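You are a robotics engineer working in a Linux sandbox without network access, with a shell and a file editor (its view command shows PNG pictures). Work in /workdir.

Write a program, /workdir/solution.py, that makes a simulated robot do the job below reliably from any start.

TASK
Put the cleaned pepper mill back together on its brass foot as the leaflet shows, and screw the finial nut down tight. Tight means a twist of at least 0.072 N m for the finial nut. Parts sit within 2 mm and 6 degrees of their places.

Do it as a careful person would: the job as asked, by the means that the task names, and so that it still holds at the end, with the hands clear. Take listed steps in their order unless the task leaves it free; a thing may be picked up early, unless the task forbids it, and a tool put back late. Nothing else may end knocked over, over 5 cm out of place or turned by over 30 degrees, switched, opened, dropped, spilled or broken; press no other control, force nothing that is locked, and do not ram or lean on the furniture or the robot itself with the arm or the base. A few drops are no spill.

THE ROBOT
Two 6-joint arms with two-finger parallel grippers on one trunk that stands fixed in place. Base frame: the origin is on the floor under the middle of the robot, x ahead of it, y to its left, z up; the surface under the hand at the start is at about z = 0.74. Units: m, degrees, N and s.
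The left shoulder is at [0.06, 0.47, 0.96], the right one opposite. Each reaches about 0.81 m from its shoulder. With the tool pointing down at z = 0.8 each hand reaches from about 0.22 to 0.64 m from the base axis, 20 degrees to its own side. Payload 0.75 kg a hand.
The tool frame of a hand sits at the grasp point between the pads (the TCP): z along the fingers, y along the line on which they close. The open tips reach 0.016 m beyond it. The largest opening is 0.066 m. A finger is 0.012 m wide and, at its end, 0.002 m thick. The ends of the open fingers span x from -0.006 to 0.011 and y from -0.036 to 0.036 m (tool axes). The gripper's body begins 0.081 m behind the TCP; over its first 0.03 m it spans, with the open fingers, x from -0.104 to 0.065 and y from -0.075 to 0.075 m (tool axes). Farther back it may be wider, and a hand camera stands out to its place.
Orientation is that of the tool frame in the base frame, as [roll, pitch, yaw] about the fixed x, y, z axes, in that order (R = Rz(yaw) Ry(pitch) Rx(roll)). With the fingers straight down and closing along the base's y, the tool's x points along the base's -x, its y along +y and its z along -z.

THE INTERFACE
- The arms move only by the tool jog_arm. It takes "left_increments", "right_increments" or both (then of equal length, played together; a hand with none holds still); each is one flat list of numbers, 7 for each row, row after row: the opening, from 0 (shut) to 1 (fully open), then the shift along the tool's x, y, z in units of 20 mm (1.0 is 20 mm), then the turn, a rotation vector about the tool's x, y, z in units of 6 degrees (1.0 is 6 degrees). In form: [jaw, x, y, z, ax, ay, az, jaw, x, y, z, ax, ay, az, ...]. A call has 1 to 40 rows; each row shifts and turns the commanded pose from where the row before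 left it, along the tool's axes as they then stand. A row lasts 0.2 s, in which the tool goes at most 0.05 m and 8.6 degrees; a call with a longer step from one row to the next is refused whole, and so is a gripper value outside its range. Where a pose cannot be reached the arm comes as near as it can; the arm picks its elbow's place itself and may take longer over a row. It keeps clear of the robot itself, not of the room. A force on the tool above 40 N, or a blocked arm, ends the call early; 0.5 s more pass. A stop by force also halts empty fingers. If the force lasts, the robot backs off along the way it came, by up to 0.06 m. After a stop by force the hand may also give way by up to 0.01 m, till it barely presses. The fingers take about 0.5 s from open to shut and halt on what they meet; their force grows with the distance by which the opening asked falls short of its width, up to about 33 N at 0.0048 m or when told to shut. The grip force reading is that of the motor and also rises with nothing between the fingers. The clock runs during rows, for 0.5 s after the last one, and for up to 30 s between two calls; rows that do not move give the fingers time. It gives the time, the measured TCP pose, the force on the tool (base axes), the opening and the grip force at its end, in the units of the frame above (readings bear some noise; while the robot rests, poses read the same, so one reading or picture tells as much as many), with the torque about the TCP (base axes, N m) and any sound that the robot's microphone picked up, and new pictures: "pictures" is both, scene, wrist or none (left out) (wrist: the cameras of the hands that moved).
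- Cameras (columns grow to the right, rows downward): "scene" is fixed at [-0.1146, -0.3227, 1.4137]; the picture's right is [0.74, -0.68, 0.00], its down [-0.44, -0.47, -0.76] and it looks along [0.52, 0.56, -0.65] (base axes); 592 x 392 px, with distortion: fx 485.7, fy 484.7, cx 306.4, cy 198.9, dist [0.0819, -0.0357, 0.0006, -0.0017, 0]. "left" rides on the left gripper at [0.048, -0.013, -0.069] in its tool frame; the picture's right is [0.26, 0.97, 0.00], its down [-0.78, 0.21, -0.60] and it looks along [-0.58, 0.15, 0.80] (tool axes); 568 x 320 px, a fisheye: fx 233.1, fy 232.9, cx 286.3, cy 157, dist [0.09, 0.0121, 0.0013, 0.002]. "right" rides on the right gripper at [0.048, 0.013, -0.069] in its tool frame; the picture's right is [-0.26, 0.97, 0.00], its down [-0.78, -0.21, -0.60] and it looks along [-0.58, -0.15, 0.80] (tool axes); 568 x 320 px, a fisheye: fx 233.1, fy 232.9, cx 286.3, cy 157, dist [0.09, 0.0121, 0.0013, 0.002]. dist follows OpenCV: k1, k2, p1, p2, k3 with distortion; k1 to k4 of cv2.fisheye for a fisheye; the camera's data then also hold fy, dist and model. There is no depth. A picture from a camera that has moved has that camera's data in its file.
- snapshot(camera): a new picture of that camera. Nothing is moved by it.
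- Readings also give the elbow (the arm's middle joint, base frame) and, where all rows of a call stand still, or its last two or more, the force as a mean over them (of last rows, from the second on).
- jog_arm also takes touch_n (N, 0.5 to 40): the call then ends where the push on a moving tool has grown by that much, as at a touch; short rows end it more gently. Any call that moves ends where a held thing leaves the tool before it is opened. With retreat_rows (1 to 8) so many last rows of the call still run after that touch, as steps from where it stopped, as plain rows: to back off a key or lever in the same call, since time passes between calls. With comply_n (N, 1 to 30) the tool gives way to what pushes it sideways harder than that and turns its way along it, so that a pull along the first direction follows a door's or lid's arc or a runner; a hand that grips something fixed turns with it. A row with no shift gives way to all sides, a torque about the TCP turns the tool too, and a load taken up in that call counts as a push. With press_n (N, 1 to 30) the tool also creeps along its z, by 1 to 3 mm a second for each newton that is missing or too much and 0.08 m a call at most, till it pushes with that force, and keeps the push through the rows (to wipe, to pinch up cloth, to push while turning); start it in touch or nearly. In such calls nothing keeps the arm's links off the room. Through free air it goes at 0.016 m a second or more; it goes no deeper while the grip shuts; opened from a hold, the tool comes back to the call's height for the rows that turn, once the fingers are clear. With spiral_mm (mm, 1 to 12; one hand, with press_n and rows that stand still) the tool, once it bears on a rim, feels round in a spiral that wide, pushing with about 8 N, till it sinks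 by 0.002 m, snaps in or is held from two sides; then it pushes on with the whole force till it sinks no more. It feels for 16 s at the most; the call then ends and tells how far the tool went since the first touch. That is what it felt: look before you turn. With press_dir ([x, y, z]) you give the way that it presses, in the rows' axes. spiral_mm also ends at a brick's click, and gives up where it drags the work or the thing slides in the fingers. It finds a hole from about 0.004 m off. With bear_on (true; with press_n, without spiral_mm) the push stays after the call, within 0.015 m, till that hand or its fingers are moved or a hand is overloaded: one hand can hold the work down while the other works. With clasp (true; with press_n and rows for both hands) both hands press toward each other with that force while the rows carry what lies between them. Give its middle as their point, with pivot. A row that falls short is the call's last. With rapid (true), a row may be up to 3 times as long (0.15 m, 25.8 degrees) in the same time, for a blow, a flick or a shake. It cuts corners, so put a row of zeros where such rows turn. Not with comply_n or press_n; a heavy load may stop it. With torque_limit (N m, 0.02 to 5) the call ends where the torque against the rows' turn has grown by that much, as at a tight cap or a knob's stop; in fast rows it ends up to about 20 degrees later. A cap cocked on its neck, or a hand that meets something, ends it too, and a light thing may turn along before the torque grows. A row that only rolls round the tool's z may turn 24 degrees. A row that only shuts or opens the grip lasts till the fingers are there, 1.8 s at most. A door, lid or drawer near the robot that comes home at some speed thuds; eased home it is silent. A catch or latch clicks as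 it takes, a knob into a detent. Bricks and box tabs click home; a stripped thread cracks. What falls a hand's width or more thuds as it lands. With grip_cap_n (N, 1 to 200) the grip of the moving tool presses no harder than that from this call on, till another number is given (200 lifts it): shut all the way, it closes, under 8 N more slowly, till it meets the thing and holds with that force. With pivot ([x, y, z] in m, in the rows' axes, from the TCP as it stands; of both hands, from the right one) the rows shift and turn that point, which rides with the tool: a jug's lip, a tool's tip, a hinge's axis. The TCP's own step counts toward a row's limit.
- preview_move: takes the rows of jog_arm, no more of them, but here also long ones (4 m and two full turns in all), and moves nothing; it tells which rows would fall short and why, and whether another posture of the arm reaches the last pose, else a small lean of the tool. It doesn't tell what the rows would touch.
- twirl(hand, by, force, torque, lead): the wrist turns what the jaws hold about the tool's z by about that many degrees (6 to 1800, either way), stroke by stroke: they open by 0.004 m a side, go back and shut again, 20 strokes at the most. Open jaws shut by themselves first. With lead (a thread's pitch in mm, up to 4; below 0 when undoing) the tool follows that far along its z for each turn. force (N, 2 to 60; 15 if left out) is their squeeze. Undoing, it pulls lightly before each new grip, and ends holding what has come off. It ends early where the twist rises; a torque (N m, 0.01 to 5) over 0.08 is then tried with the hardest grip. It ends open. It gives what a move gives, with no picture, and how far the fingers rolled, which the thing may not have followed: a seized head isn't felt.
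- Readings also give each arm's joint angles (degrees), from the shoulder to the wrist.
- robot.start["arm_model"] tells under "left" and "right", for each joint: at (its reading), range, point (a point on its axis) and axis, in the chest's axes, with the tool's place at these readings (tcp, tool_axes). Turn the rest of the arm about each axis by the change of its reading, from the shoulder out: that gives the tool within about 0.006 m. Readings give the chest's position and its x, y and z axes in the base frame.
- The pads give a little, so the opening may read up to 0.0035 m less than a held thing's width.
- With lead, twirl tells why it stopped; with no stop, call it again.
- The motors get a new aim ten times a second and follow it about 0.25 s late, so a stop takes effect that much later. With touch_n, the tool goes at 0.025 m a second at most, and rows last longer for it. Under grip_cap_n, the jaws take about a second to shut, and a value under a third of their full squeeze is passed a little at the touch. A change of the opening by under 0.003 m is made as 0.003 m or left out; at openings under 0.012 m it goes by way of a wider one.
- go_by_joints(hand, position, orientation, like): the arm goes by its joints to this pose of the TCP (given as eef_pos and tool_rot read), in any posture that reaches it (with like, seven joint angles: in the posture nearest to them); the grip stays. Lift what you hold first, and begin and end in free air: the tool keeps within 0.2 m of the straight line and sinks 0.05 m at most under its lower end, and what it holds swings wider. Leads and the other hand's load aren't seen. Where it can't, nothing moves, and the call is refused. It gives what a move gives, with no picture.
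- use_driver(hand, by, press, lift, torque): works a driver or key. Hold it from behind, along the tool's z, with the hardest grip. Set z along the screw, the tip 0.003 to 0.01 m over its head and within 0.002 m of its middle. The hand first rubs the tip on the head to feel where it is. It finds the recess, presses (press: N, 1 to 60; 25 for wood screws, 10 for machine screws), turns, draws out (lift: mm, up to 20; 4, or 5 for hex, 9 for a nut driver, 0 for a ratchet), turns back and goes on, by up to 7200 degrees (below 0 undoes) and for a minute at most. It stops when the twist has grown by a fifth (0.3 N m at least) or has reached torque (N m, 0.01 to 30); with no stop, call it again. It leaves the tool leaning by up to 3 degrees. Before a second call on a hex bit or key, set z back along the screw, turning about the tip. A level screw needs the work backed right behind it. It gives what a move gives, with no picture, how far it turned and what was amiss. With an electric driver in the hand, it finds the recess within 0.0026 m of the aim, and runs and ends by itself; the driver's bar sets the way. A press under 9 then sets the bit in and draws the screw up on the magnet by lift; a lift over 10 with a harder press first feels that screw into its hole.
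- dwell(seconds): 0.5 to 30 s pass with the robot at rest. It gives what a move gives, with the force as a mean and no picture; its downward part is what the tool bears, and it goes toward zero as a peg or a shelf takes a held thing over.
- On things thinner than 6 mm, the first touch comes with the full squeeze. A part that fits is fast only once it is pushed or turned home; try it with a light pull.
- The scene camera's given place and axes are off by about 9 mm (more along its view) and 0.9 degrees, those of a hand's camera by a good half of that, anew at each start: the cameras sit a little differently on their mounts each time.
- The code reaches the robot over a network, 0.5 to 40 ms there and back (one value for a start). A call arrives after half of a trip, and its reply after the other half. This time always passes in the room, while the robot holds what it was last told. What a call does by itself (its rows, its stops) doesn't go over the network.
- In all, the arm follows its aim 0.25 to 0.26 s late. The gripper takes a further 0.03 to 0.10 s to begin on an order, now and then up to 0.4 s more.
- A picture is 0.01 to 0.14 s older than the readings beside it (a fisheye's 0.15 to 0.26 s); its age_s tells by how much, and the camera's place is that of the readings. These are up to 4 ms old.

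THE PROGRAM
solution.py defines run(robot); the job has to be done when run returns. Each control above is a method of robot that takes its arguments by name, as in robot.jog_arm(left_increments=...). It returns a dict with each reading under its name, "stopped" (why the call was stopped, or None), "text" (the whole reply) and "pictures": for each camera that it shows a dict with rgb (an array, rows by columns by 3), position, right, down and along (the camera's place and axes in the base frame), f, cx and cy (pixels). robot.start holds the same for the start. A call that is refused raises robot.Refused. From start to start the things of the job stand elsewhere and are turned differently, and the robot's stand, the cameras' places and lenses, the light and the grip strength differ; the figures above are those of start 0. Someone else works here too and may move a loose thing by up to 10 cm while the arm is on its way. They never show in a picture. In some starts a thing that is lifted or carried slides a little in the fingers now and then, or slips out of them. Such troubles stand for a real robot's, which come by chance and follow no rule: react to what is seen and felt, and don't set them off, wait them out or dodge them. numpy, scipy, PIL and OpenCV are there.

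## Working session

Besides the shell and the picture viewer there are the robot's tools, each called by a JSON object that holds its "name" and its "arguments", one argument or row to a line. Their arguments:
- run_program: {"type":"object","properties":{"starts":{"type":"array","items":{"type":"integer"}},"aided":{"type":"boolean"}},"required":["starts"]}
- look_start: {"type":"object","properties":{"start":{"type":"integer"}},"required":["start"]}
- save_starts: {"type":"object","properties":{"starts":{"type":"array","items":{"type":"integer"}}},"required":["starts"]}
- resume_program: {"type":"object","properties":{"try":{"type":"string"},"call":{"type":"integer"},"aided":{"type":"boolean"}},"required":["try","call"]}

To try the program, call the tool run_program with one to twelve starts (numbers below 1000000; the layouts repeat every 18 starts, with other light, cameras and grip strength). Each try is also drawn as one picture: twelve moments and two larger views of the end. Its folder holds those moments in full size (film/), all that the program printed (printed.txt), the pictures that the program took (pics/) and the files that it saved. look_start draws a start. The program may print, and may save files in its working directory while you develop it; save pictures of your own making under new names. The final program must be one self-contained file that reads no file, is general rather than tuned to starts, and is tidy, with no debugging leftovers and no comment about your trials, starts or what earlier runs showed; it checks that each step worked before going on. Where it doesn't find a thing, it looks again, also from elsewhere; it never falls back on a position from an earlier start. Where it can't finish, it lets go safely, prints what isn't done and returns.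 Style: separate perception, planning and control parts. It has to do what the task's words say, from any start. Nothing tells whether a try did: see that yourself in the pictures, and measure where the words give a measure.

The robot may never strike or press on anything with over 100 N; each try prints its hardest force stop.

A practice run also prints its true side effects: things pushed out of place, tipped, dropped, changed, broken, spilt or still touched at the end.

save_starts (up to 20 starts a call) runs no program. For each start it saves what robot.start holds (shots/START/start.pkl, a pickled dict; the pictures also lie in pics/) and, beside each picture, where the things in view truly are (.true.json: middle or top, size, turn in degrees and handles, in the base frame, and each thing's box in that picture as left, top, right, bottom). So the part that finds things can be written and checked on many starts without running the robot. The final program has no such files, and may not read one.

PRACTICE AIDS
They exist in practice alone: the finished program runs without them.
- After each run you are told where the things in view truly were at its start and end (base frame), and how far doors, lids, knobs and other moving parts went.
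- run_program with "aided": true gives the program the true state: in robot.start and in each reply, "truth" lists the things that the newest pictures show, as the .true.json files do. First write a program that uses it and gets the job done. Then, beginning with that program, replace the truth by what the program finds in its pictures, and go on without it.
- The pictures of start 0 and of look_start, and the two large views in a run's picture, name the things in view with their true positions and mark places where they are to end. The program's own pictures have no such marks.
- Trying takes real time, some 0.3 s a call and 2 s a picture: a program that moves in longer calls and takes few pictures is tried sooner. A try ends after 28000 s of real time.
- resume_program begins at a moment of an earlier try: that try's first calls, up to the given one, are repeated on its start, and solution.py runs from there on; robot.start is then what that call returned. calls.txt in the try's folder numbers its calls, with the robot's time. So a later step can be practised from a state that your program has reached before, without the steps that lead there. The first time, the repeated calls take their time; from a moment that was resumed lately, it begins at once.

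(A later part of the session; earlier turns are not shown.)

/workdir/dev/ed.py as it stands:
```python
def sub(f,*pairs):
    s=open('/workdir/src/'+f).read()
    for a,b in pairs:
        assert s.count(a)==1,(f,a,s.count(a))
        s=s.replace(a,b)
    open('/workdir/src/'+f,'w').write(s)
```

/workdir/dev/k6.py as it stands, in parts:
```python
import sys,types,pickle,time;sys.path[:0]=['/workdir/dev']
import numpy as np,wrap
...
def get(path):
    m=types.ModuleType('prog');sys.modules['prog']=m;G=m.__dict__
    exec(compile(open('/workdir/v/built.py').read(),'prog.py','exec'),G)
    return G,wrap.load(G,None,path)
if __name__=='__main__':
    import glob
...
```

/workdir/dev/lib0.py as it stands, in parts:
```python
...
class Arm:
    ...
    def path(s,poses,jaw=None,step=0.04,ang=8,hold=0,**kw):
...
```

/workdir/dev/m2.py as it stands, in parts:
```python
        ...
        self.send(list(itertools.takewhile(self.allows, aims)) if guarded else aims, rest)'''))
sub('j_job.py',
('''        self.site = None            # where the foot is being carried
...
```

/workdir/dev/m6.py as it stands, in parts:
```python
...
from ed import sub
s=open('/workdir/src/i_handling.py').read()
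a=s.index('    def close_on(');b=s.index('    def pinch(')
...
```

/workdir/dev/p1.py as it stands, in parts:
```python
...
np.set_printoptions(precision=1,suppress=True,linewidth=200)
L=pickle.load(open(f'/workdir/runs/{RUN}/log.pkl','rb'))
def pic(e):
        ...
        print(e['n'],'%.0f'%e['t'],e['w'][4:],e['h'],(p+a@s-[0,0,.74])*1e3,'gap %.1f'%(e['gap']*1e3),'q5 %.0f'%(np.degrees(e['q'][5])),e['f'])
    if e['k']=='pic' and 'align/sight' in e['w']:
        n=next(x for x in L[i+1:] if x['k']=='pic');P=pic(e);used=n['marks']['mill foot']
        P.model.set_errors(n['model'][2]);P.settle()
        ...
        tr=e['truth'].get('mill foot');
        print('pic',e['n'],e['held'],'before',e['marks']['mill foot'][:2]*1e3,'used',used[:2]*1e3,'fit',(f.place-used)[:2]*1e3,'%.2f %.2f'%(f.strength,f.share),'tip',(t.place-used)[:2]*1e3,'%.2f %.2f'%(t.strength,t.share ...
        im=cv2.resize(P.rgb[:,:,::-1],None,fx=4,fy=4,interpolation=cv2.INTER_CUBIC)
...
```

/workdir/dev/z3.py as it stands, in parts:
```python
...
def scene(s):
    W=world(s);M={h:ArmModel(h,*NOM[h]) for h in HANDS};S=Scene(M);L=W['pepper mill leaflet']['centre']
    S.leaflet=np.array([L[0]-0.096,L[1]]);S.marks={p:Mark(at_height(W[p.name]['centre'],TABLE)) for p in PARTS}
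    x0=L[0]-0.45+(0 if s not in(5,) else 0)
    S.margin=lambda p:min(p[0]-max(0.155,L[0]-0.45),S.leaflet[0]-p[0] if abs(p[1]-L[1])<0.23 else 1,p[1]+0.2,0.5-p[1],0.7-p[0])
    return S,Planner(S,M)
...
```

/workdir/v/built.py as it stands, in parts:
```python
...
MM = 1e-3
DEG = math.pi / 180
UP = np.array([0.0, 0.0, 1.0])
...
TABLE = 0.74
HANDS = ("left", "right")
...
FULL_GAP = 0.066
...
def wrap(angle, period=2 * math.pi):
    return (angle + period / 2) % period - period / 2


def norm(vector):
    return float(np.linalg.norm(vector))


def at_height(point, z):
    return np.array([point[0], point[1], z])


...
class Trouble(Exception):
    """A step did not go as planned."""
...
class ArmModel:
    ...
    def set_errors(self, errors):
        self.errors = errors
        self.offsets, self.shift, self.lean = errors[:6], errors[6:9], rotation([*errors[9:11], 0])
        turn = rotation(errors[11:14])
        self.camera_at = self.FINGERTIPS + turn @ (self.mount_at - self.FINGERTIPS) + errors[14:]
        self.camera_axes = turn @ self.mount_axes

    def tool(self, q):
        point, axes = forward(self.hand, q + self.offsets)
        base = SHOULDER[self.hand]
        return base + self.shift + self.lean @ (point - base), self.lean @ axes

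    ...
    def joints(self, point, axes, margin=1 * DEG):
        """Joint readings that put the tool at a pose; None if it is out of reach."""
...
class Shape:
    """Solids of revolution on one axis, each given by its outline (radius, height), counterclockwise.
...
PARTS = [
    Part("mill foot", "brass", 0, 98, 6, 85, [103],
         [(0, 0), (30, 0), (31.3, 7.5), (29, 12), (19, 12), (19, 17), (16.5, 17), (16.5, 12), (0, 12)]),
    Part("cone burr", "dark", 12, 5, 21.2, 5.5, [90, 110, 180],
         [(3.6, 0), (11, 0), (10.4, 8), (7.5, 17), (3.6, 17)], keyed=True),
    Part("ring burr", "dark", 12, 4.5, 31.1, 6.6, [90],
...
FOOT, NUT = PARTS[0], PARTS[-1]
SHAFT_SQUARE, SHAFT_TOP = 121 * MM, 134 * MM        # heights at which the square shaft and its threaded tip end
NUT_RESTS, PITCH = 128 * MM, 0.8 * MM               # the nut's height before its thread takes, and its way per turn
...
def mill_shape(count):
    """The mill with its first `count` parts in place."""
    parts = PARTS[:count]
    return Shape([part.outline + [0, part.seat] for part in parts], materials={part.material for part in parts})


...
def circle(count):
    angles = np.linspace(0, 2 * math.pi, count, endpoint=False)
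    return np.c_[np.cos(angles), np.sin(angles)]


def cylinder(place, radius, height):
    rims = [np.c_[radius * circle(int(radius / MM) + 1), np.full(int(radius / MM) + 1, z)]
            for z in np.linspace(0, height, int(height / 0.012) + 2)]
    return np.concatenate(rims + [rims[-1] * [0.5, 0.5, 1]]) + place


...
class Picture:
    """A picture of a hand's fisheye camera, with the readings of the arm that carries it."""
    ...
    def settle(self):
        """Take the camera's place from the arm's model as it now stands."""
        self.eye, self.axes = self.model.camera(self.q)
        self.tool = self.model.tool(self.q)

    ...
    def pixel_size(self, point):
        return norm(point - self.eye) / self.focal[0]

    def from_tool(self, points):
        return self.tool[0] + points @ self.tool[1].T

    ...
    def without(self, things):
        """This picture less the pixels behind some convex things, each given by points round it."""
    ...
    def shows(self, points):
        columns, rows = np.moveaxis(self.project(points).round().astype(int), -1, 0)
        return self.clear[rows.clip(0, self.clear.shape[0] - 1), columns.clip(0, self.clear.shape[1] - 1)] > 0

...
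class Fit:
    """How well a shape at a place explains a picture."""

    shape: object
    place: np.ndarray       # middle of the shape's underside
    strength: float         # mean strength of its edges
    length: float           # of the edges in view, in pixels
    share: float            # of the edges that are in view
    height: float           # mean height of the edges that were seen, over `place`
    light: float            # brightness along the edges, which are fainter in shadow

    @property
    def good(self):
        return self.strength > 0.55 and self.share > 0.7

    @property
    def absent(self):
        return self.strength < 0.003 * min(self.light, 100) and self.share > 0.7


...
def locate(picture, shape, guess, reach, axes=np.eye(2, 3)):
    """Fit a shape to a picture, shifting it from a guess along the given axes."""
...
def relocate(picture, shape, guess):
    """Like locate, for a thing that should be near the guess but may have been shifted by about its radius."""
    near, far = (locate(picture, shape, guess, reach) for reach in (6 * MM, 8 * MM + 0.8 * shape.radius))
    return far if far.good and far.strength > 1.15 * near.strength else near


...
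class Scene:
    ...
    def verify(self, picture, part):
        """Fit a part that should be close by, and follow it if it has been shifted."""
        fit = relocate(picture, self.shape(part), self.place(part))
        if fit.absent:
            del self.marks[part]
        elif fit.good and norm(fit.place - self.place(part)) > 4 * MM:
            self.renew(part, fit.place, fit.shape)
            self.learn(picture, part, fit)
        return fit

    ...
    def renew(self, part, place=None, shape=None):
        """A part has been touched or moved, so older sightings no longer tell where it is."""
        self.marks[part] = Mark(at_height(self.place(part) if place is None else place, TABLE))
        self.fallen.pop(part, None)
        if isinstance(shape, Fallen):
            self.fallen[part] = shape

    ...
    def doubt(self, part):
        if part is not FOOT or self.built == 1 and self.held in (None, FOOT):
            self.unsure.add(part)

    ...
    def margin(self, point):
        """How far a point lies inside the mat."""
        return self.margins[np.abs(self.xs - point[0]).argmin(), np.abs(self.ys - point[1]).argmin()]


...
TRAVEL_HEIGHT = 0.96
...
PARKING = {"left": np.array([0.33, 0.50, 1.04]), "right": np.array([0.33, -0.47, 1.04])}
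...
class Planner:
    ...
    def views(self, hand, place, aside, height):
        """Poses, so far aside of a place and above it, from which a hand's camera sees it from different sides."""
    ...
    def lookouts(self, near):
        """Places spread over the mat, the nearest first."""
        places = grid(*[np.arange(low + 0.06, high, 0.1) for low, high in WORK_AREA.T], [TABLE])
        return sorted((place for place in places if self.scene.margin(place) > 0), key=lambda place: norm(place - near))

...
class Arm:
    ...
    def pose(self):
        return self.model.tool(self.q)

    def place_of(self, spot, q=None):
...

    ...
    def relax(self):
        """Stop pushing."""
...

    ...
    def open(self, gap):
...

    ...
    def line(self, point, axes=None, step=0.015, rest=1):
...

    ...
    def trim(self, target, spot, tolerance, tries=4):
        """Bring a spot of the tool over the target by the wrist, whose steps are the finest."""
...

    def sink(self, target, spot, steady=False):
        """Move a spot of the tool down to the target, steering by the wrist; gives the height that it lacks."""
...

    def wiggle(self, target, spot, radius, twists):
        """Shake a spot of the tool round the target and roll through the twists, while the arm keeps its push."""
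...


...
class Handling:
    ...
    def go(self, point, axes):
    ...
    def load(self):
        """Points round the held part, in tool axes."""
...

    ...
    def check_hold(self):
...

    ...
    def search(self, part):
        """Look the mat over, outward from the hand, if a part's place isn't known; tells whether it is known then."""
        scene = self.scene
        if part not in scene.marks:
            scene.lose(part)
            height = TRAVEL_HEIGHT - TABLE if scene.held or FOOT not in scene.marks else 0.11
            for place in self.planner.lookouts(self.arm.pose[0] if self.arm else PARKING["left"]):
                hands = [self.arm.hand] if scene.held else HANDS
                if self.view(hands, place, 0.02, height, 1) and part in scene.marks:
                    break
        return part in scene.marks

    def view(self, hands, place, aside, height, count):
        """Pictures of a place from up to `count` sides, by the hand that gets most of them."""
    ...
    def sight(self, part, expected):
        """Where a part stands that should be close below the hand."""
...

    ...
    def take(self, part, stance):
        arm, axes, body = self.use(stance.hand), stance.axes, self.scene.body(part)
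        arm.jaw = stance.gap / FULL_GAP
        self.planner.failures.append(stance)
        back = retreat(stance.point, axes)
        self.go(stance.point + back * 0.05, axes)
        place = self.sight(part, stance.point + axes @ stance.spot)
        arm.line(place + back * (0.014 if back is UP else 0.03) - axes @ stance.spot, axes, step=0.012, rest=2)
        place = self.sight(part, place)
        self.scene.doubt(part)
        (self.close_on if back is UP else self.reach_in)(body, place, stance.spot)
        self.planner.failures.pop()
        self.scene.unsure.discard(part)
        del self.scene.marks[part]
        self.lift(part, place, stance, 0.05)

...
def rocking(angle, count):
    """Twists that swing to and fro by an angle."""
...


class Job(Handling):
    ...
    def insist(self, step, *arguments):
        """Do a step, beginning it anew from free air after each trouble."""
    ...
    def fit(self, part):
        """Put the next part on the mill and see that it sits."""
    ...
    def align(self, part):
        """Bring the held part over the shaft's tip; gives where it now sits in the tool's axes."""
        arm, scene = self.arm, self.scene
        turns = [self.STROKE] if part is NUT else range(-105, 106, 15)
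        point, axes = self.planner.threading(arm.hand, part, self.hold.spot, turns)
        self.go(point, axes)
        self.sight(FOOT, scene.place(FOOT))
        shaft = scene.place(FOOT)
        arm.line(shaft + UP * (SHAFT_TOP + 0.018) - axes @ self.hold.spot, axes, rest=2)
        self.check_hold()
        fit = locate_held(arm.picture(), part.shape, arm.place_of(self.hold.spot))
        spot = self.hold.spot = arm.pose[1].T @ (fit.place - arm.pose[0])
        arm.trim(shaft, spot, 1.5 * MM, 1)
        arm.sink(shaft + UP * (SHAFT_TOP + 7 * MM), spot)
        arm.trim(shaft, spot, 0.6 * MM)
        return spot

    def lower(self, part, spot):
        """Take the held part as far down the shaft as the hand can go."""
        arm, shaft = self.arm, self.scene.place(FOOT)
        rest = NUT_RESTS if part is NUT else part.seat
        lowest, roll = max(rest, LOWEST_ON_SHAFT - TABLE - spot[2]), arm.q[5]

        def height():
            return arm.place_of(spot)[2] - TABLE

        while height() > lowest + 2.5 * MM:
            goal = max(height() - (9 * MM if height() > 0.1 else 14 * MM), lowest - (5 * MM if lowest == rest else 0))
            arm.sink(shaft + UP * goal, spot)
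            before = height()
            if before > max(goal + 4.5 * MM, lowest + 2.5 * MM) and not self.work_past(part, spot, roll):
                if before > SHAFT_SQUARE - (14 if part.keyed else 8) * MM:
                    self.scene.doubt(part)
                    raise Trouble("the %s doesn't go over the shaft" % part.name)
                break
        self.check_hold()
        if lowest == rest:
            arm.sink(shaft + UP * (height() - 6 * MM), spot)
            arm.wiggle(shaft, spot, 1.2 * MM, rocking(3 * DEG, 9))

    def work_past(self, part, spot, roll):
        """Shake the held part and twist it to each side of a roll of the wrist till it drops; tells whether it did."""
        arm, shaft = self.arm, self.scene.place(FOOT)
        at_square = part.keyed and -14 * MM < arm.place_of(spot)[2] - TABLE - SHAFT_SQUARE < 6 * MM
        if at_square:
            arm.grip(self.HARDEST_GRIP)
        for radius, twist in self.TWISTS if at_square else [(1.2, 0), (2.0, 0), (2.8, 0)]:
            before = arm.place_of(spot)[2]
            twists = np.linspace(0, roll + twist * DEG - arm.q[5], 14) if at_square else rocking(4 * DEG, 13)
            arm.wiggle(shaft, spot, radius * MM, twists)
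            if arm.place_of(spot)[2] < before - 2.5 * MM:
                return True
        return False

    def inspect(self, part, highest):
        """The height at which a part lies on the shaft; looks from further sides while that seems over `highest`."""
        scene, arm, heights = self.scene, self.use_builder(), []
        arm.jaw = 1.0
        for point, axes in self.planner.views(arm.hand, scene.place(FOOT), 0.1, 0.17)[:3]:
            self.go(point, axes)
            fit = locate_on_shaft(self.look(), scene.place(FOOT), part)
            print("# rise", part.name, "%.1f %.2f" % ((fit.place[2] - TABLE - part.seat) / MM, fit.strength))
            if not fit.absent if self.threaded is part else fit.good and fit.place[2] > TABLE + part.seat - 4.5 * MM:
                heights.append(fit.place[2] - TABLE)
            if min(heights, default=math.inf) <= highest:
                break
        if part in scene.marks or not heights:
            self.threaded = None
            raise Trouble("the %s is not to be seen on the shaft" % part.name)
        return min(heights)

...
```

View /workdir/v/m.png

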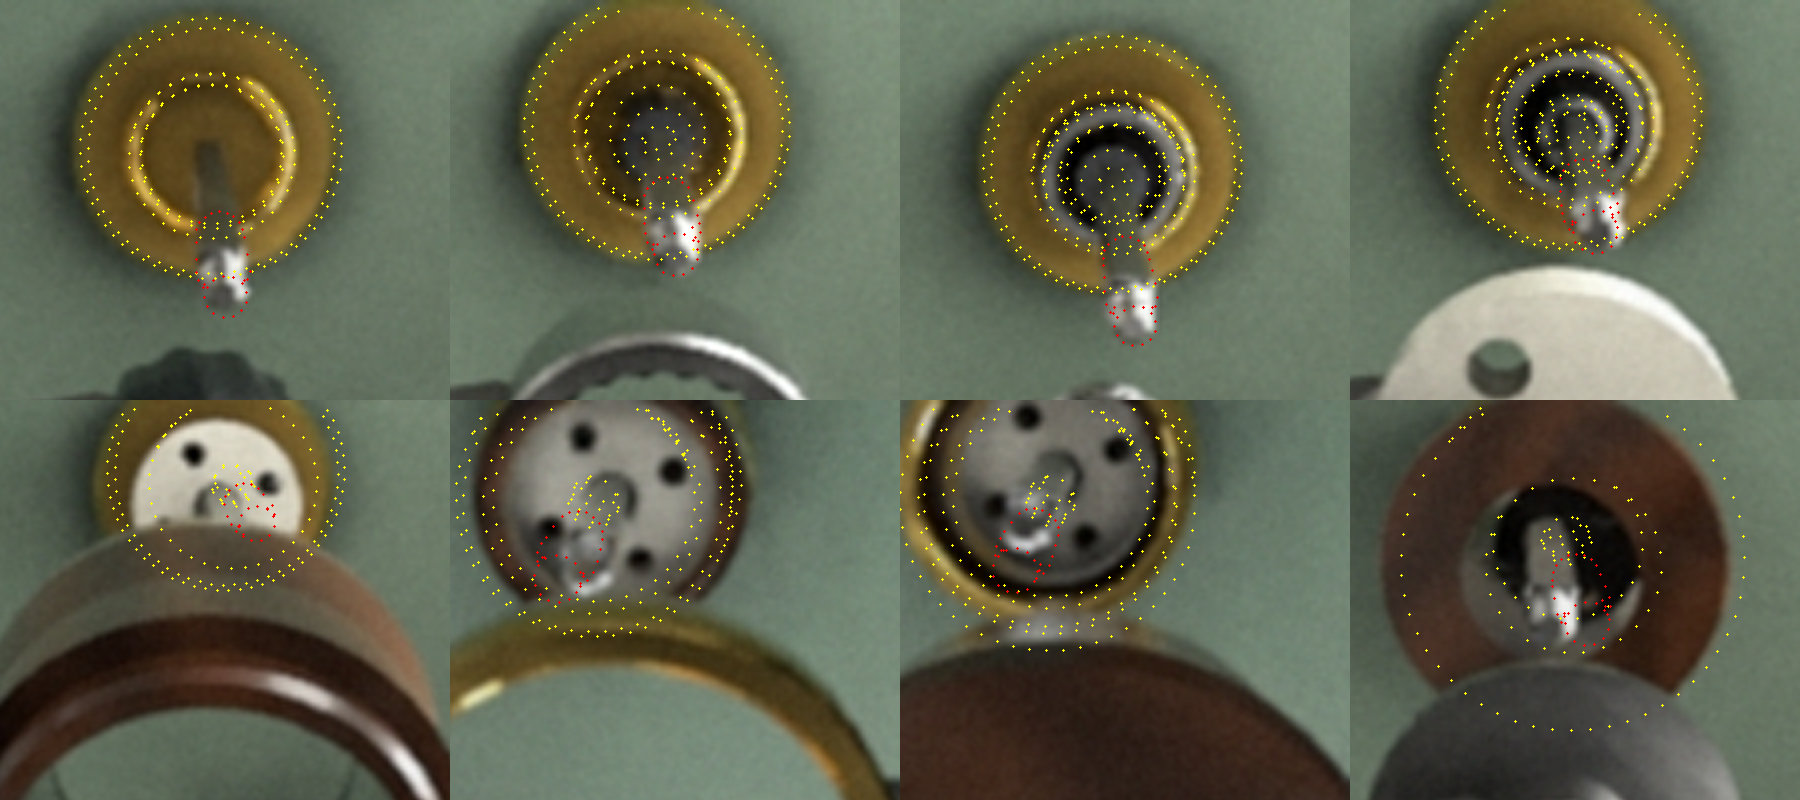

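```bash
cd /workdir; cat > dev/p2.py <<'E'
import sys;sys.path.insert(0,'/workdir/dev')
from k6 import *
import glob,copy
RUN=sys.argv[1]
G,job=get(sorted(glob.glob(f'/workdir/runs/079_start83/state_fit1_*'))[0]);globals().update({k:v for k,v in G.items() if k!='__name__'})
np.set_printoptions(precision=1,suppress=True,linewidth=200,sign=' ')
L=pickle.load(open(f'/workdir/runs/{RUN}/log.pkl','rb'))
def pic(e):
    m=copy.deepcopy(job.arms[e['h']].model);m.mount_at,m.mount_axes=e['model'][:2];m.set_errors(e['model'][2])
    d=dict(e['data']);d['rgb']=cv2.imdecode(d['rgb'],1);return Picture(d,m,e['q'],e['gap'])
TIP=Shape([np.array([(0,100),(3.5,100),(3.5,121),(2.5,122),(2.5,134),(0,134)])*MM])
for i,e in enumerate(L):
    if e['k']=='pic' and 'align/sight' in e['w']:
      try:
        n=next(x for x in L[i+1:] if x['k']=='pic');P=pic(e);used=n['marks']['mill foot']
        P.model.set_errors(n['model'][2]);P.settle()
        part=[p for p in PARTS if p.name==e['held']][0]
        P=P.without([P.from_tool(e['spot'] + cylinder(-UP * 2 * MM, part.radius + 2 * MM, part.height + 3 * MM) @ P.tool[1])])
        f=relocate(P,mill_shape(e['built']),used);t=locate(P,TIP,f.place,3*MM)
        j=L.index(n) if 0 else [k for k,x in enumerate(L) if x is n][0]
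        low=[]
        for x in L[j+1:]:
            if x['k']=='pic': break
            if 'lower' in x['w']: low.append(x)
        wig=sum('work_past/wiggle' in x['w'] and (x['pose'][0]+x['pose'][1]@x['spot'])[2]>.74+.127 for x in low)
        print(RUN[4:],'%-12s'%e['held'],'G' if f.good else '-','fit %4.1f'%(norm(f.place-used)*1e3),(f.place-used)[:2]*1e3,'%.2f %.2f'%(f.strength,f.share),'tip',(t.place-used)[:2]*1e3,'%.2f %.2f'%(t.strength,t.share),'tipwig',wig)
      except Exception as x: print(RUN,repr(x))
E
nproc; for r in 051_start41 051_start42 051_start43 051_start44 058_start56 058_start57 058_start59 061_start66 079_start83 079_start92; do OMP_NUM_THREADS=1 timeout 100 python dev/p2.py $r > v/p2_$r.txt 2>&1 & done; wait; cat v/p2_*.txt | sort -k2,3 -s
```

```text
2
start41 brass band   - fit  0.8 [ 0.5  0.5] 0.93 0.62 tip [-2.5  1. ] 0.77 0.79 tipwig 0
start42 brass band   G fit  0.3 [ 0.2  0.2] 0.93 0.75 tip [-2.5  0.8] 0.75 0.89 tipwig 0
start43 brass band   G fit  0.2 [-0.2 -0.2] 0.74 0.77 tip [-2.1 -3.1] 0.59 0.70 tipwig 0
start44 brass band   G fit  0.1 [-0.1 -0.1] 0.67 0.72 tip [ 3.1  0.9] 0.49 0.58 tipwig 0
start56 brass band   - fit  1.2 [ 0.3  1.2] 0.78 0.64 tip [ 2.9  1.5] 0.71 0.65 tipwig 0
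start57 brass band   - fit  1.1 [ 0.2  1.1] 0.87 0.62 tip [ 2.5  1.1] 0.76 0.31 tipwig 0
start59 brass band   - fit  0.9 [-0.8 -0.3] 0.90 0.54 tip [-0.4 -1.8] 0.71 0.82 tipwig 0
start66 brass band   G fit  0.0 [ 0.  0.] 0.58 0.98 tip [-0.5  1. ] 0.65 1.00 tipwig 0
start83 brass band   - fit  2.7 [-2.5  1. ] 0.63 0.50 tip [-4.2 -0.6] 0.51 0.85 tipwig 0
start92 brass band   - fit  0.7 [-0.6 -0.3] 0.70 0.60 tip [ 2.5 -1.2] 0.54 0.37 tipwig 0
start41 cone burr    G fit  0.1 [ 0.1 -0.1] 0.70 1.00 tip [-2.3 -0.7] 0.59 1.00 tipwig 0
start42 cone burr    G fit  0.2 [-0.2 -0.1] 0.66 1.00 tip [-1.  -0.2] 0.61 1.00 tipwig 0
start43 cone burr    G fit  0.6 [ 0.1 -0.6] 0.62 1.00 tip [ 0.1 -0.1] 0.55 0.74 tipwig 0
start44 cone burr    G fit  0.3 [-0.3 -0.1] 0.59 1.00 tip [-0.8  0.5] 0.50 1.00 tipwig 0
start56 cone burr    G fit  2.5 [ 2.4  0.6] 0.72 1.00 tip [ 1.2  0.5] 0.55 1.00 tipwig 0
start57 cone burr    G fit  0.3 [-0.2  0.3] 0.73 1.00 tip [-1.8  1.2] 0.55 1.00 tipwig 0
start59 cone burr    G fit  0.1 [-0.1 -0.1] 0.67 1.00 tip [-2.  -1.5] 0.50 1.00 tipwig 0
start66 cone burr    G fit  1.3 [ 1.2  0.5] 0.59 1.00 tip [ 2.  4.] 0.63 1.00 tipwig 0
start83 cone burr    G fit  1.0 [-0.7  0.7] 0.58 1.00 tip [-0.6  0.3] 0.53 1.00 tipwig 0
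start92 cone burr    G fit  1.6 [ 1.4  0.7] 0.59 1.00 tip [ 0.9  1.5] 0.60 1.00 tipwig 0
start41 drive plate  - fit  1.6 [-1.3  0.9] 0.73 0.68 tip [-3.6  0.8] 0.72 1.00 tipwig 0
start42 drive plate  G fit  0.1 [-0.1 -0.1] 0.71 0.91 tip [ 2.5  0.4] 1.02 0.94 tipwig 0
start43 drive plate  G fit  0.0 [ 0.  0.] 0.72 0.85 tip [-1.  -1.5] 0.68 0.94 tipwig 0
start44 drive plate  - fit  3.6 [-1.1  3.4] 0.52 0.95 tip [ 1.2 -0.4] 0.78 0.92 tipwig 0
start56 drive plate  G fit  0.0 [ 0.  0.] 0.61 0.77 tip [-2.4  0.7] 0.72 0.92 tipwig 0
start57 drive plate  - fit  4.2 [-1. -4.] 0.54 0.84 tip [-3.4 -0.1] 0.81 0.78 tipwig 0
start59 drive plate  - fit  1.2 [-0.5  1.1] 0.80 0.63 tip [-2.8  1.3] 0.76 1.00 tipwig 0
start66 drive plate  G fit  0.1 [ 0.1 -0.1] 0.56 0.95 tip [-0.9  3.1] 0.70 1.00 tipwig 0
start83 drive plate  - fit  3.4 [-1.6 -3. ] 0.52 0.70 tip [-3.6 -1.5] 1.02 0.82 tipwig 0
start41 finial nut   G fit  0.8 [-0.5  0.6] 0.59 0.91 tip [ 1.2 -0.3] 0.53 1.00 tipwig 0
start42 finial nut   - fit  3.8 [-3.2  2.1] 0.43 0.93 tip [ 1.1 -1.4] 0.60 1.00 tipwig 0
start43 finial nut   - fit  1.4 [ 1.3 -0.1] 0.52 0.85 tip [ 1.1  1.7] 0.55 1.00 tipwig 0
start44 finial nut   - fit  2.7 [ 1.3  2.3] 0.40 0.93 tip [ 0.4  2. ] 0.52 0.95 tipwig 0
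start56 finial nut   - fit  0.7 [ 0.7 -0.2] 0.47 0.93 tip [ 2.2 -1.8] 0.59 1.00 tipwig 0
start57 finial nut   G fit  0.5 [-0.5 -0.1] 0.58 0.93 tip [-0.4 -0.6] 0.60 1.00 tipwig 0
start59 finial nut   - fit  2.5 [-1.1  2.3] 0.52 0.90 tip [-3.8  4.2] 0.60 0.76 tipwig 0
start66 finial nut   - fit  2.2 [-1.7 -1.4] 0.48 0.96 tip [-0.2 -1.3] 0.49 1.00 tipwig 0
start41 mill head    - fit  1.0 [ 0.8 -0.5] 0.83 0.57 tip [ 1.4 -0.8] 0.67 0.60 tipwig 0
start42 mill head    - fit  0.7 [ 0.7 -0.3] 0.78 0.65 tip [ 1.6 -1.5] 0.57 0.85 tipwig 0
start43 mill head    - fit  0.6 [ 0.6  0.3] 0.66 0.49 tip [ 1.6 -0.7] 0.84 0.68 tipwig 0
start44 mill head    - fit  1.1 [ 0.8  0.7] 0.69 0.57 tip [ 4.4  2.5] 0.49 0.37 tipwig 0
start56 mill head    - fit  0.4 [-0.3  0.3] 0.70 0.55 tip [ 2.3  2.2] 0.58 0.59 tipwig 0
start57 mill head    - fit  0.9 [-0.6  0.7] 0.84 0.62 tip [ 2.4 -0.3] 0.63 0.68 tipwig 0
start59 mill head    - fit  0.7 [-0.5  0.5] 0.82 0.58 tip [-1.  4.] 0.97 0.94 tipwig 0
start66 mill head    G fit  0.5 [-0.4  0.3] 0.65 0.84 tip [ 0.  -0.4] 0.75 0.85 tipwig 0
start41 ring burr    G fit  1.4 [ 0.6  1.2] 0.58 1.00 tip [-0.8  0.6] 0.59 1.00 tipwig 0
start42 ring burr    - fit  1.1 [ 0.5  1. ] 0.54 1.00 tip [ 0.4  0.2] 0.55 1.00 tipwig 0
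start43 ring burr    - fit  0.8 [-0.5  0.6] 0.54 0.98 tip [-0.5  0.2] 0.52 1.00 tipwig 0
start44 ring burr    - fit  2.0 [-0.6  1.9] 0.35 1.00 tip [-1.6  0.6] 0.48 1.00 tipwig 0
start56 ring burr    - fit  1.0 [-0.9 -0.1] 0.50 0.98 tip [-0.8  1. ] 0.53 1.00 tipwig 0
start57 ring burr    G fit  1.9 [ 1.5  1.3] 0.59 1.00 tip [-0.3  0.8] 0.55 1.00 tipwig 0
start59 ring burr    G fit  1.2 [ 1.  -0.6] 0.58 0.95 tip [ 0.5 -0. ] 0.60 0.94 tipwig 0
start66 ring burr    G fit  2.0 [-0.3  2. ] 0.59 1.00 tip [-0.8  1.8] 0.53 1.00 tipwig 0
start83 ring burr    - fit  1.2 [ 0.9  0.8] 0.52 0.96 tip [-0.1  0.6] 0.58 0.91 tipwig 0
start92 ring burr    - fit  0.8 [-0.7  0.3] 0.49 0.96 tip [-2.1  1.4] 0.55 1.00 tipwig 0
start41 shaft guide  G fit  1.1 [ 1.1  0.3] 0.83 0.98 tip [ 0.5  0.7] 0.55 0.91 tipwig 0
start42 shaft guide  G fit  0.3 [-0.3  0. ] 0.81 0.97 tip [-0.7  0.9] 0.76 1.00 tipwig 0
start43 shaft guide  G fit  2.2 [ 2.2 -0.1] 0.71 0.88 tip [ 0.7  1.4] 0.54 0.89 tipwig 0
start44 shaft guide  G fit  1.1 [ 0.9  0.7] 0.57 1.00 tip [-0.2  0.7] 0.44 1.00 tipwig 0
start56 shaft guide  G fit  0.4 [-0.3  0.2] 0.77 0.97 tip [-2.8 -0.4] 0.58 0.97 tipwig 0
start57 shaft guide  G fit  0.8 [ 0.8  0.1] 0.77 0.97 tip [-1.9 -1.2] 0.46 0.97 tipwig 0
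start59 shaft guide  G fit  0.5 [ 0.4 -0.2] 0.76 0.94 tip [ 0.6 -0.2] 0.54 1.00 tipwig 0
start66 shaft guide  G fit  0.4 [ 0.1 -0.4] 0.72 1.00 tip [ 0.6  0.6] 0.55 1.00 tipwig 0
start83 shaft guide  G fit  1.6 [ 0.7  1.4] 0.65 0.93 tip [ 0.3  0.8] 0.58 0.91 tipwig 0
start92 shaft guide  G fit  0.5 [ 0.3  0.3] 0.66 0.98 tip [ 1.2  0.5] 0.52 0.77 tipwig 0
start41 short barrel - fit  0.7 [ 0.4 -0.6] 1.10 0.61 tip [-2.2  0.7] 0.81 0.71 tipwig 0
start42 short barrel G fit  0.7 [ 0.2 -0.7] 0.92 0.78 tip [ 2.9  0.2] 0.67 0.69 tipwig 0
start43 short barrel - fit  0.5 [ 0.   0.5] 0.97 0.68 tip [ 3.4  2.2] 0.59 0.34 tipwig 0
start44 short barrel G fit  2.9 [-1.7  2.3] 0.81 0.80 tip [-3.   2.1] 0.68 1.00 tipwig 0
start56 short barrel - fit  1.4 [-1.1  0.9] 0.86 0.64 tip [ 1.7  0. ] 0.98 0.24 tipwig 0
start57 short barrel - fit  2.3 [-2.  -1.2] 0.89 0.54 tip [-0.6 -0.5] 0.71 0.66 tipwig 0
start59 short barrel - fit  1.1 [-0.1  1.1] 0.86 0.47 tip [-2.2 -1.4] 0.68 0.83 tipwig 0
start66 short barrel G fit  3.9 [-3.4  1.9] 0.65 0.81 tip [-3.7  1.9] 0.62 1.00 tipwig 0
start83 short barrel - fit  4.9 [-3.6 -3.4] 0.52 0.39 tip [-3.5 -2.3] 0.55 1.00 tipwig 0
start92 short barrel - fit  5.2 [-5.   1.4] 0.56 0.42 tip [-4.   1.4] 0.66 1.00 tipwig 0
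start44 spring       - fit  2.7 [ 0.5  2.7] 0.55 1.00 tip [ 0.   1.7] 0.54 1.00 tipwig 0
start41 spring       G fit  0.3 [-0.   0.3] 0.77 1.00 tip [-2.3  0.7] 0.56 1.00 tipwig 0
start42 spring       G fit  1.3 [ 1.2  0.4] 0.65 1.00 tip [ 0.2  0.4] 0.64 1.00 tipwig 0
start43 spring       G fit  0.5 [ 0.4 -0.3] 0.60 1.00 tip [ 0.2 -0.5] 0.53 1.00 tipwig 0
start56 spring       G fit  1.2 [-0.3  1.2] 0.69 1.00 tip [-0.1  0.9] 0.56 1.00 tipwig 0
start57 spring       G fit  0.0 [ 0. -0.] 0.67 1.00 tip [-0.9  1. ] 0.56 1.00 tipwig 0
start59 spring       G fit  0.5 [ 0.5  0.3] 0.68 1.00 tip [ 0.1  0.6] 0.49 1.00 tipwig 0
start66 spring       G fit  1.8 [-0.4  1.8] 0.67 1.00 tip [-0.8  1.7] 0.57 1.00 tipwig 0
start83 spring       G fit  0.7 [ 0.4  0.5] 0.62 1.00 tip [-1.6  1.4] 0.56 1.00 tipwig 0
start92 spring       G fit  0.9 [ 0.4  0.8] 0.68 1.00 tip [ 0.7  1.1] 0.62 1.00 tipwig 0
start41 tall barrel  - fit  0.2 [ 0.1  0.2] 1.08 0.61 tip [-1.5 -0.2] 0.96 0.64 tipwig 0
start42 tall barrel  - fit  5.6 [-3.1 -4.7] 1.05 0.69 tip [-4.4 -4.2] 0.91 1.00 tipwig 0
start43 tall barrel  - fit  1.1 [ 0.8  0.9] 0.79 0.39 tip [ 1.2  4.3] 1.12 0.58 tipwig 0
start44 tall barrel  - fit  0.9 [ 0.4  0.8] 0.87 0.69 tip [-1.1 -0.8] 0.88 0.93 tipwig 0
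start56 tall barrel  - fit  1.9 [ 1.8  0.5] 0.97 0.63 tip [ 1.8  0.5] 0.00 0.00 tipwig 0
start57 tall barrel  - fit  1.6 [-0.2 -1.6] 0.97 0.65 tip [-0.1 -3.8] 0.91 0.29 tipwig 0
start59 tall barrel  - fit  1.2 [-0.4 -1.1] 0.83 0.48 tip [ 0.1 -1.8] 0.85 0.57 tipwig 0
start66 tall barrel  G fit  0.5 [-0.3  0.4] 0.84 0.82 tip [-1.6  0.7] 0.74 0.86 tipwig 0
start83 tall barrel  - fit  5.4 [ 0.4 -5.3] 0.73 0.40 tip [ 0.4 -5.3] 0.00 0.00 tipwig 0
start92 tall barrel  - fit  2.9 [ 2.7  1. ] 0.93 0.60 tip [ 2.7  1. ] 0.00 0.00 tipwig 0
```

```bash
cd /workdir; python - <<'E'
import sys;sys.path.insert(0,'dev')
from ed import sub
sub('d_measure.py',
('''    @property
    def absent(self):
''','''    @property
    def glimpsed(self):
        """Much of the shape is hidden, but the rest fits."""
        return self.strength > 0.5 and 0.35 < self.share <= 0.7

    @property
    def absent(self):
'''))
sub('f_scene.py',
('''        elif fit.good and norm(fit.place - self.place(part)) > 4 * MM:
''','''        elif fit.good and norm(fit.place - self.place(part)) > 4 * MM or fit.glimpsed and self.held:
'''),
('''        """Fit a part that should be close by, and follow it if it has been shifted."""
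''','''        """Fit a part that should be close by; its mark follows if it has been shifted or shows past a held part."""
'''))
sub('i_handling.py',
('''        """Look the mat over, outward from the hand, if a part's place isn't known; tells whether it is known then."""
''','''        """Look the mat over, outward from the hand, if a part's place isn't known; tells whether it is known then.

        Small parts show best from close by, and large ones only from high up as a whole.
        """
'''),
('''            height = TRAVEL_HEIGHT - TABLE if scene.held or FOOT not in scene.marks else 0.11
            for place in self.planner.lookouts(self.arm.pose[0] if self.arm else PARKING["left"]):
                hands = [self.arm.hand] if scene.held else HANDS
                if self.view(hands, place, 0.02, height, 1) and part in scene.marks:
''','''            high = TRAVEL_HEIGHT - TABLE
            rounds = (high if scene.held or FOOT not in scene.marks else 0.11, 1), (high, 2)
            places = self.planner.lookouts(self.arm.pose[0] if self.arm else PARKING["left"])
            for (height, sides), place in itertools.product(rounds, places):
                hands = [self.arm.hand] if scene.held else HANDS
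                if self.view(hands, place, 0.02, height, sides) and part in scene.marks:
'''))
sub('j_job.py',
('''        arm, shaft = self.arm, self.scene.place(FOOT)
        rest = NUT_RESTS if part is NUT else part.seat
''','''        arm, scene = self.arm, self.scene
        rest = NUT_RESTS if part is NUT else part.seat
'''),
('''            arm.sink(shaft + UP * goal, spot)
''','''            arm.sink(scene.place(FOOT) + UP * goal, spot)
'''),
('''                    self.scene.doubt(part)
                    raise Trouble("the %s doesn't go over the shaft" % part.name)
''','''                    scene.doubt(part)
                    raise Trouble("the %s doesn't go over the shaft" % part.name)
'''),
('''            arm.sink(shaft + UP * (height() - 6 * MM), spot)
            arm.wiggle(shaft, spot, 1.2 * MM, rocking(3 * DEG, 9))
''','''            arm.sink(scene.place(FOOT) + UP * (height() - 6 * MM), spot)
            arm.wiggle(scene.place(FOOT), spot, 1.2 * MM, rocking(3 * DEG, 9))
'''),
('''            if arm.place_of(spot)[2] < before - 2.5 * MM:
                return True
        return False
''','''            if arm.place_of(spot)[2] < before - 2.5 * MM:
                return True
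        return not at_square and before > TABLE + SHAFT_SQUARE - 4 * MM and self.feel_for_tip(spot)

    def feel_for_tip(self, spot):
        """Set the held part on the shaft's tip at places round where that was seen; tells whether it has dropped."""
        arm, axes, level = self.arm, self.arm.pose[1], self.arm.place_of(spot)[2]
        for shaft in self.scene.place(FOOT) + np.c_[3.5 * MM * circle(7), np.zeros(7)]:
            arm.relax()
            arm.line(at_height(shaft, level + 0.012) - axes @ spot, axes, step=0.006, rest=2)
            self.check_hold()
            arm.trim(shaft, spot, 1 * MM, 2)
            arm.sink(at_height(shaft, level - 7 * MM), spot)
            arm.wiggle(shaft, spot, 1.2 * MM, rocking(4 * DEG, 9))
            print("# hop", (arm.place_of(spot) - at_height(shaft, level)) / MM)
            if arm.place_of(spot)[2] < level - 3.5 * MM:
                self.scene.renew(FOOT, shaft)
                return True
        return False
'''))
E
python dev/build.py
cat > dev/p3.py <<'E'
import numpy as np,wrap
def main(G,robot):
    job=G['Job'](robot);PARTS=G['PARTS'];FOOT=PARTS[0]
    job.insist(job.survey)
    sc=job.scene;sight=G['Job'].sight
    err=np.array([-4.5e-3,3.5e-3,0]) if sc.place(FOOT)[0]<0.35 else np.array([2e-3,-5.5e-3,0])
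    def bad(s,part,exp):
        r=sight(s,part,exp)
        if part is FOOT and sc.held: sc.renew(FOOT,sc.place(FOOT)+err)
        return r
    G['Job'].sight=bad
    job.fit(PARTS[1]);print('built',sc.built)
E
cat > solution.py <<'E'
import sys;sys.path.insert(0,'/workdir/dev')
import wrap,p3
def run(robot): wrap.go('/workdir/v/built.py',robot,p3.main)
E
cat > dev/p4.py <<'E'
import sys;sys.path.insert(0,'/workdir/dev')
from k6 import *
import glob,copy
G,job=get(sorted(glob.glob(f'/workdir/runs/079_start92/state_fit5_*'))[0]);globals().update({k:v for k,v in G.items() if k!='__name__'})
L=pickle.load(open(f'/workdir/runs/079_start92/log.pkl','rb'));sc,pl=job.scene,job.planner
data={h:dict(next(e for e in L if e['k']=='pic' and e['h']==h)['data']) for h in HANDS}
for d in data.values(): d['rgb']=cv2.imdecode(d['rgb'],1)
part=PARTS[5];del sc.marks[part]
sets=[]
for height,n in (0.11,1),(0.22,2):
    P=[]
    for place in pl.lookouts(PARKING['left']):
        v={h:pl.views(h,place,0.02,height)[:n] for h in HANDS};h=max(HANDS,key=lambda h:len(v[h]))
        P+=[Picture(data[h],job.arms[h].model,job.arms[h].model.joints(*pose),FULL_GAP) for pose in v[h]]
    sets.append(P);print(height,len(P))
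for x in np.arange(0.2,0.58,0.037):
    row=[]
    for y in np.arange(-0.24,0.5,0.0453):
        p=np.array([x,y,TABLE]);pts=cylinder(p,part.radius,part.height)
        row.append('%d/%d'%tuple(sum(P.pixel_size(p)<1.5e-3 and P.shows(pts).mean()>0.95 for P in S) for S in sets) if sc.margin(p)>0.03 else ' . ')
    print('%.3f'%x,*row)
E
timeout 100 python dev/p4.py
```

```text
0.11 26
0.22 46
0.200  .   .   .   .   .   .   .   .   .   .   .   .   .   .   .   .   . 
0.237  .   .   .   .   .   .   .   .   .   .   .   .   .   .   .   .   . 
0.274  .  0/4 0/4 0/3 0/3 0/2 0/3 0/2 1/3 1/4 1/7 2/6 0/6 1/7 0/6 1/6 1/4
0.311  .  0/5 1/4 0/4 0/4 1/3 2/4 3/3 2/2 3/5 1/7 1/7 3/6 3/10 1/6 3/8 3/6
0.348  .  2/4 3/5 3/6 2/7 2/6 3/6 2/7 6/6 3/6 1/9 3/6 1/6 2/10 2/8 1/8 3/7
0.385  .  2/6 4/8 3/7 3/5 2/6 3/6 2/7 3/8 4/9 3/9 4/9 4/7 2/9 2/5 3/5 4/5
0.422  .  3/9 4/7 5/6 3/5 3/6 3/5 4/5 5/9 5/5 3/10 3/6 5/8 4/10 3/7 5/8 4/6
0.459  .  3/4 5/7 7/7 5/4 5/5 4/5 5/4 5/7 4/4 4/5 4/7 3/6 5/8 2/5 5/7 4/5
0.496  .  4/6 4/7 2/4 4/3 4/3 4/3 4/5 5/6 4/5 6/7 4/7 2/7 5/7 4/6 5/6 6/5
0.533  .  4/5 6/4 2/4 3/2 3/2 3/3 3/2 2/4 4/3 6/4 4/6 5/7 5/7 4/5 2/6 5/6
0.570  .  3/3  .   .   .   .   .   .   .   .   .   .   .  4/5 1/4 2/3 2/3
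```

{"name": "run_program", "arguments": {
  "starts": [83,86],
  "aided": true
}}

```text
start 83: the program ran to its end; ended at 118 s after 85 calls; force stops 0; side effects: none; picture: runs/080_start83/film.png
truly, at the start (base frame, m): mill foot middle [0.292, 0.013, 0.807], turned -49.0 degrees; cone burr middle [0.236, 0.173, 0.749], turned 69.0 degrees; ring burr middle [0.276, 0.095, 0.747], turned -86.0 degrees; spring middle [0.418, 0.133, 0.748], turned -10.0 degrees; shaft guide middle [0.337, 0.162, 0.744], turned -101.0 degrees; tall barrel middle [0.251, 0.323, 0.764], turned 82.0 degrees; brass band middle [0.297, -0.148, 0.746], turned 12.0 degrees; short barrel middle [0.395, -0.064, 0.754], turned 131.0 degrees; drive plate middle [0.222, 0.247, 0.746], turned 171.0 degrees; mill head middle [0.339, 0.285, 0.756], turned 63.0 degrees; finial nut middle [0.433, 0.31, 0.75], turned 32.0 degrees; pepper mill leaflet middle [0.574, 0.14, 0.873], turned -90.0 degrees
truly, at the end (base frame, m): mill foot middle [0.289, 0.017, 0.807], turned -33.0 degrees; cone burr middle [0.289, 0.017, 0.76], turned -123.0 degrees; ring burr middle [0.276, 0.095, 0.747], turned -86.0 degrees; spring middle [0.418, 0.133, 0.748], turned -10.0 degrees; shaft guide middle [0.337, 0.162, 0.744], turned -101.0 degrees; tall barrel middle [0.251, 0.323, 0.764], turned 82.0 degrees; brass band middle [0.297, -0.148, 0.746], turned 12.0 degrees; short barrel middle [0.395, -0.064, 0.754], turned 131.0 degrees; drive plate middle [0.222, 0.247, 0.746], turned 171.0 degrees; mill head middle [0.339, 0.285, 0.756], turned 63.0 degrees; finial nut middle [0.433, 0.31, 0.75], turned 32.0 degrees; blue napkin middle [0.3, -0.411, 0.759], its own corners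 [[0.216, -0.413, 0.75], [0.294, -0.519, 0.742], [0.342, -0.312, 0.76], [0.27, -0.293, 0.743]], 21% lying open; pepper mill leaflet middle [0.574, 0.14, 0.873], turned -90.0 degrees
built 2
calls 85

start 86: the program ran to its end; ended at 68 s after 52 calls; force stops 0; side effects: none; picture: runs/080_start86/film.png
truly, at the start (base frame, m): mill foot middle [0.469, 0.142, 0.807], turned 101.0 degrees; cone burr middle [0.405, 0.235, 0.749], turned -35.0 degrees; ring burr middle [0.456, 0.047, 0.747], turned 87.0 degrees; spring middle [0.401, -0.001, 0.748], turned 68.0 degrees; shaft guide middle [0.479, 0.233, 0.744], turned 116.0 degrees; tall barrel middle [0.388, 0.316, 0.764], turned 168.0 degrees; brass band middle [0.326, -0.037, 0.746], turned 115.0 degrees; short barrel middle [0.349, 0.148, 0.754], turned 96.0 degrees; drive plate middle [0.46, -0.068, 0.746], turned -9.0 degrees; mill head middle [0.497, 0.341, 0.756], turned -81.0 degrees; finial nut middle [0.456, 0.432, 0.75], turned -141.0 degrees; pepper mill leaflet middle [0.656, 0.103, 0.873], turned -90.0 degrees; blue napkin middle [0.4, -0.411, 0.759], its own corners [[0.316, -0.414, 0.75], [0.394, -0.519, 0.742], [0.442, -0.312, 0.76], [0.369, -0.293, 0.743]], 21% lying open
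truly, at the end (base frame, m): mill foot middle [0.469, 0.142, 0.807], turned 101.0 degrees; cone burr middle [0.335, 0.237, 0.749], turned -34.0 degrees; ring burr middle [0.456, 0.047, 0.747], turned 87.0 degrees; spring middle [0.401, -0.001, 0.748], turned 68.0 degrees; shaft guide middle [0.479, 0.233, 0.744], turned 116.0 degrees; tall barrel middle [0.388, 0.316, 0.764], turned 168.0 degrees; brass band middle [0.326, -0.037, 0.746], turned 115.0 degrees; short barrel middle [0.349, 0.148, 0.754], turned 96.0 degrees; drive plate middle [0.46, -0.068, 0.746], turned -9.0 degrees; mill head middle [0.497, 0.341, 0.756], turned -81.0 degrees; finial nut middle [0.456, 0.432, 0.75], turned -141.0 degrees; pepper mill leaflet middle [0.656, 0.103, 0.873], turned -90.0 degrees; blue napkin middle [0.4, -0.411, 0.759], its own corners [[0.316, -0.414, 0.75], [0.394, -0.519, 0.742], [0.442, -0.312, 0.76], [0.369, -0.293, 0.743]], 21% lying open
ENDED Trouble('the cone burr is not where it was') [('g', 59), ('take', 1717), ('bad', 8), ('sight', 1704)]
calls 52
```

```bash
cd /workdir; cat runs/080_start83/trace.txt; python - <<'E'
import pickle,numpy as np
np.set_printoptions(precision=1,suppress=True,linewidth=200)
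L=pickle.load(open('runs/080_start83/log.pkl','rb'))
for e in L:
    if e['k']=='move' and ('lower' in e['w'] or 'align' in e['w']):
        p,a=e['pose'];s=e['spot']
        print(e['n'],'%.0f'%e['t'],e['w'][4:],(p+a@s-[0,0,.74])*1e3,'gap %.1f'%(e['gap']*1e3),e['f'])
E
sed -i 's/    job.fit(PARTS\[1\]);/    job.insist(job.fit,PARTS[1]);/; s/np.array(\[-4.5e-3,3.5e-3,0\]) if sc.place(FOOT)\[0\]<0.35 else np.array(\[2e-3,-5.5e-3,0\])/np.array([5e-3,-4e-3,0]) if sc.place(FOOT)[0]<0.35 else np.array([-2e-3,-6e-3,0])/' dev/p3.py; cat dev/p3.py
```

```text
56 # take cone burr left yaw 180 tilt 0 room 17 at [23. 17.]
77 # align cone burr
118 # rise cone burr -2.0 0.52
59 82 align [292.8   4.2 199. ] gap 21.1 [-6.5, 15.2, -4.2]
61 84 align [291.7   4.5 153.8] gap 21.1 [1.5, -2.4, 3.1]
63 86 align/line [283.5  18.5 151.5] gap 21.1 [8.4, -14.6, -0.3]
65 87 align/trim [281.6  16.5 151.8] gap 21.1 [6.0, -11.5, -1.8]
66 88 align/sink [282.2  17.1 139.7] gap 21.1 [1.4, -2.8, 4.4]
67 89 lower/sink [282.7  16.2 132.9] gap 21.1 [3.8, -5.8, 10.6]
68 91 lower/sink [283.7  17.3 123.6] gap 21.1 [2.5, -1.9, 3.5]
69 92 lower/sink [284.8  14.3 120.8] gap 21.1 [1.7, -1.4, 9.2]
70 93 lower/work_past/grip [284.9  14.4 120.6] gap 21.1 [-0.5, 3.8, 8.0]
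71 97 lower/work_past/wiggle [282.8  16.7 120.3] gap 20.8 [3.9, -5.3, 9.9]
72 100 lower/work_past/wiggle [279.7  21.4 111.1] gap 21.1 [-0.6, 0.3, 2.5]
73 102 lower/sink [283.   17.9 101.8] gap 21.1 [1.6, -0.5, 6.0]
74 103 lower/sink [282.7  18.4  91.9] gap 21.1 [1.0, -0.5, 4.6]
75 104 lower/sink [281.4  17.4  76.3] gap 21.1 [1.3, -1.7, 3.4]
76 106 lower/sink [282.7  18.7  60.3] gap 21.1 [1.8, -2.0, 2.4]
77 108 lower/sink [282.6  18.2  44.4] gap 21.1 [2.0, -1.0, 4.1]
78 108 lower/sink [282.5  18.3  40.1] gap 21.1 [1.1, -1.1, 2.7]
import numpy as np,wrap
def main(G,robot):
    job=G['Job'](robot);PARTS=G['PARTS'];FOOT=PARTS[0]
    job.insist(job.survey)
    sc=job.scene;sight=G['Job'].sight
    err=np.array([5e-3,-4e-3,0]) if sc.place(FOOT)[0]<0.35 else np.array([-2e-3,-6e-3,0])
    def bad(s,part,exp):
        r=sight(s,part,exp)
        if part is FOOT and sc.held: sc.renew(FOOT,sc.place(FOOT)+err)
        return r
    G['Job'].sight=bad
    job.insist(job.fit,PARTS[1]);print('built',sc.built)
```

```bash
cd /workdir; cat > dev/p3.py <<'E'
import numpy as np,wrap
def main(G,robot):
    job=G['Job'](robot);PARTS=G['PARTS'];FOOT=PARTS[0]
    job.insist(job.survey)
    sc=job.scene;sight=G['Job'].sight;x=sc.place(FOOT)[0]
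    err=np.array([-2e-3,-5.5e-3,0]) if x>0.455 else np.array([4.5e-3,2.5e-3,0])
    def bad(s,part,exp):
        r=sight(s,part,exp)
        if part is FOOT and sc.held: sc.renew(FOOT,sc.place(FOOT)+err)
        return r
    G['Job'].sight=bad
    job.insist(job.fetch,PARTS[8]);job.lower(PARTS[8],job.align(PARTS[8]));print('done')
E
```

```text
(no output)
```

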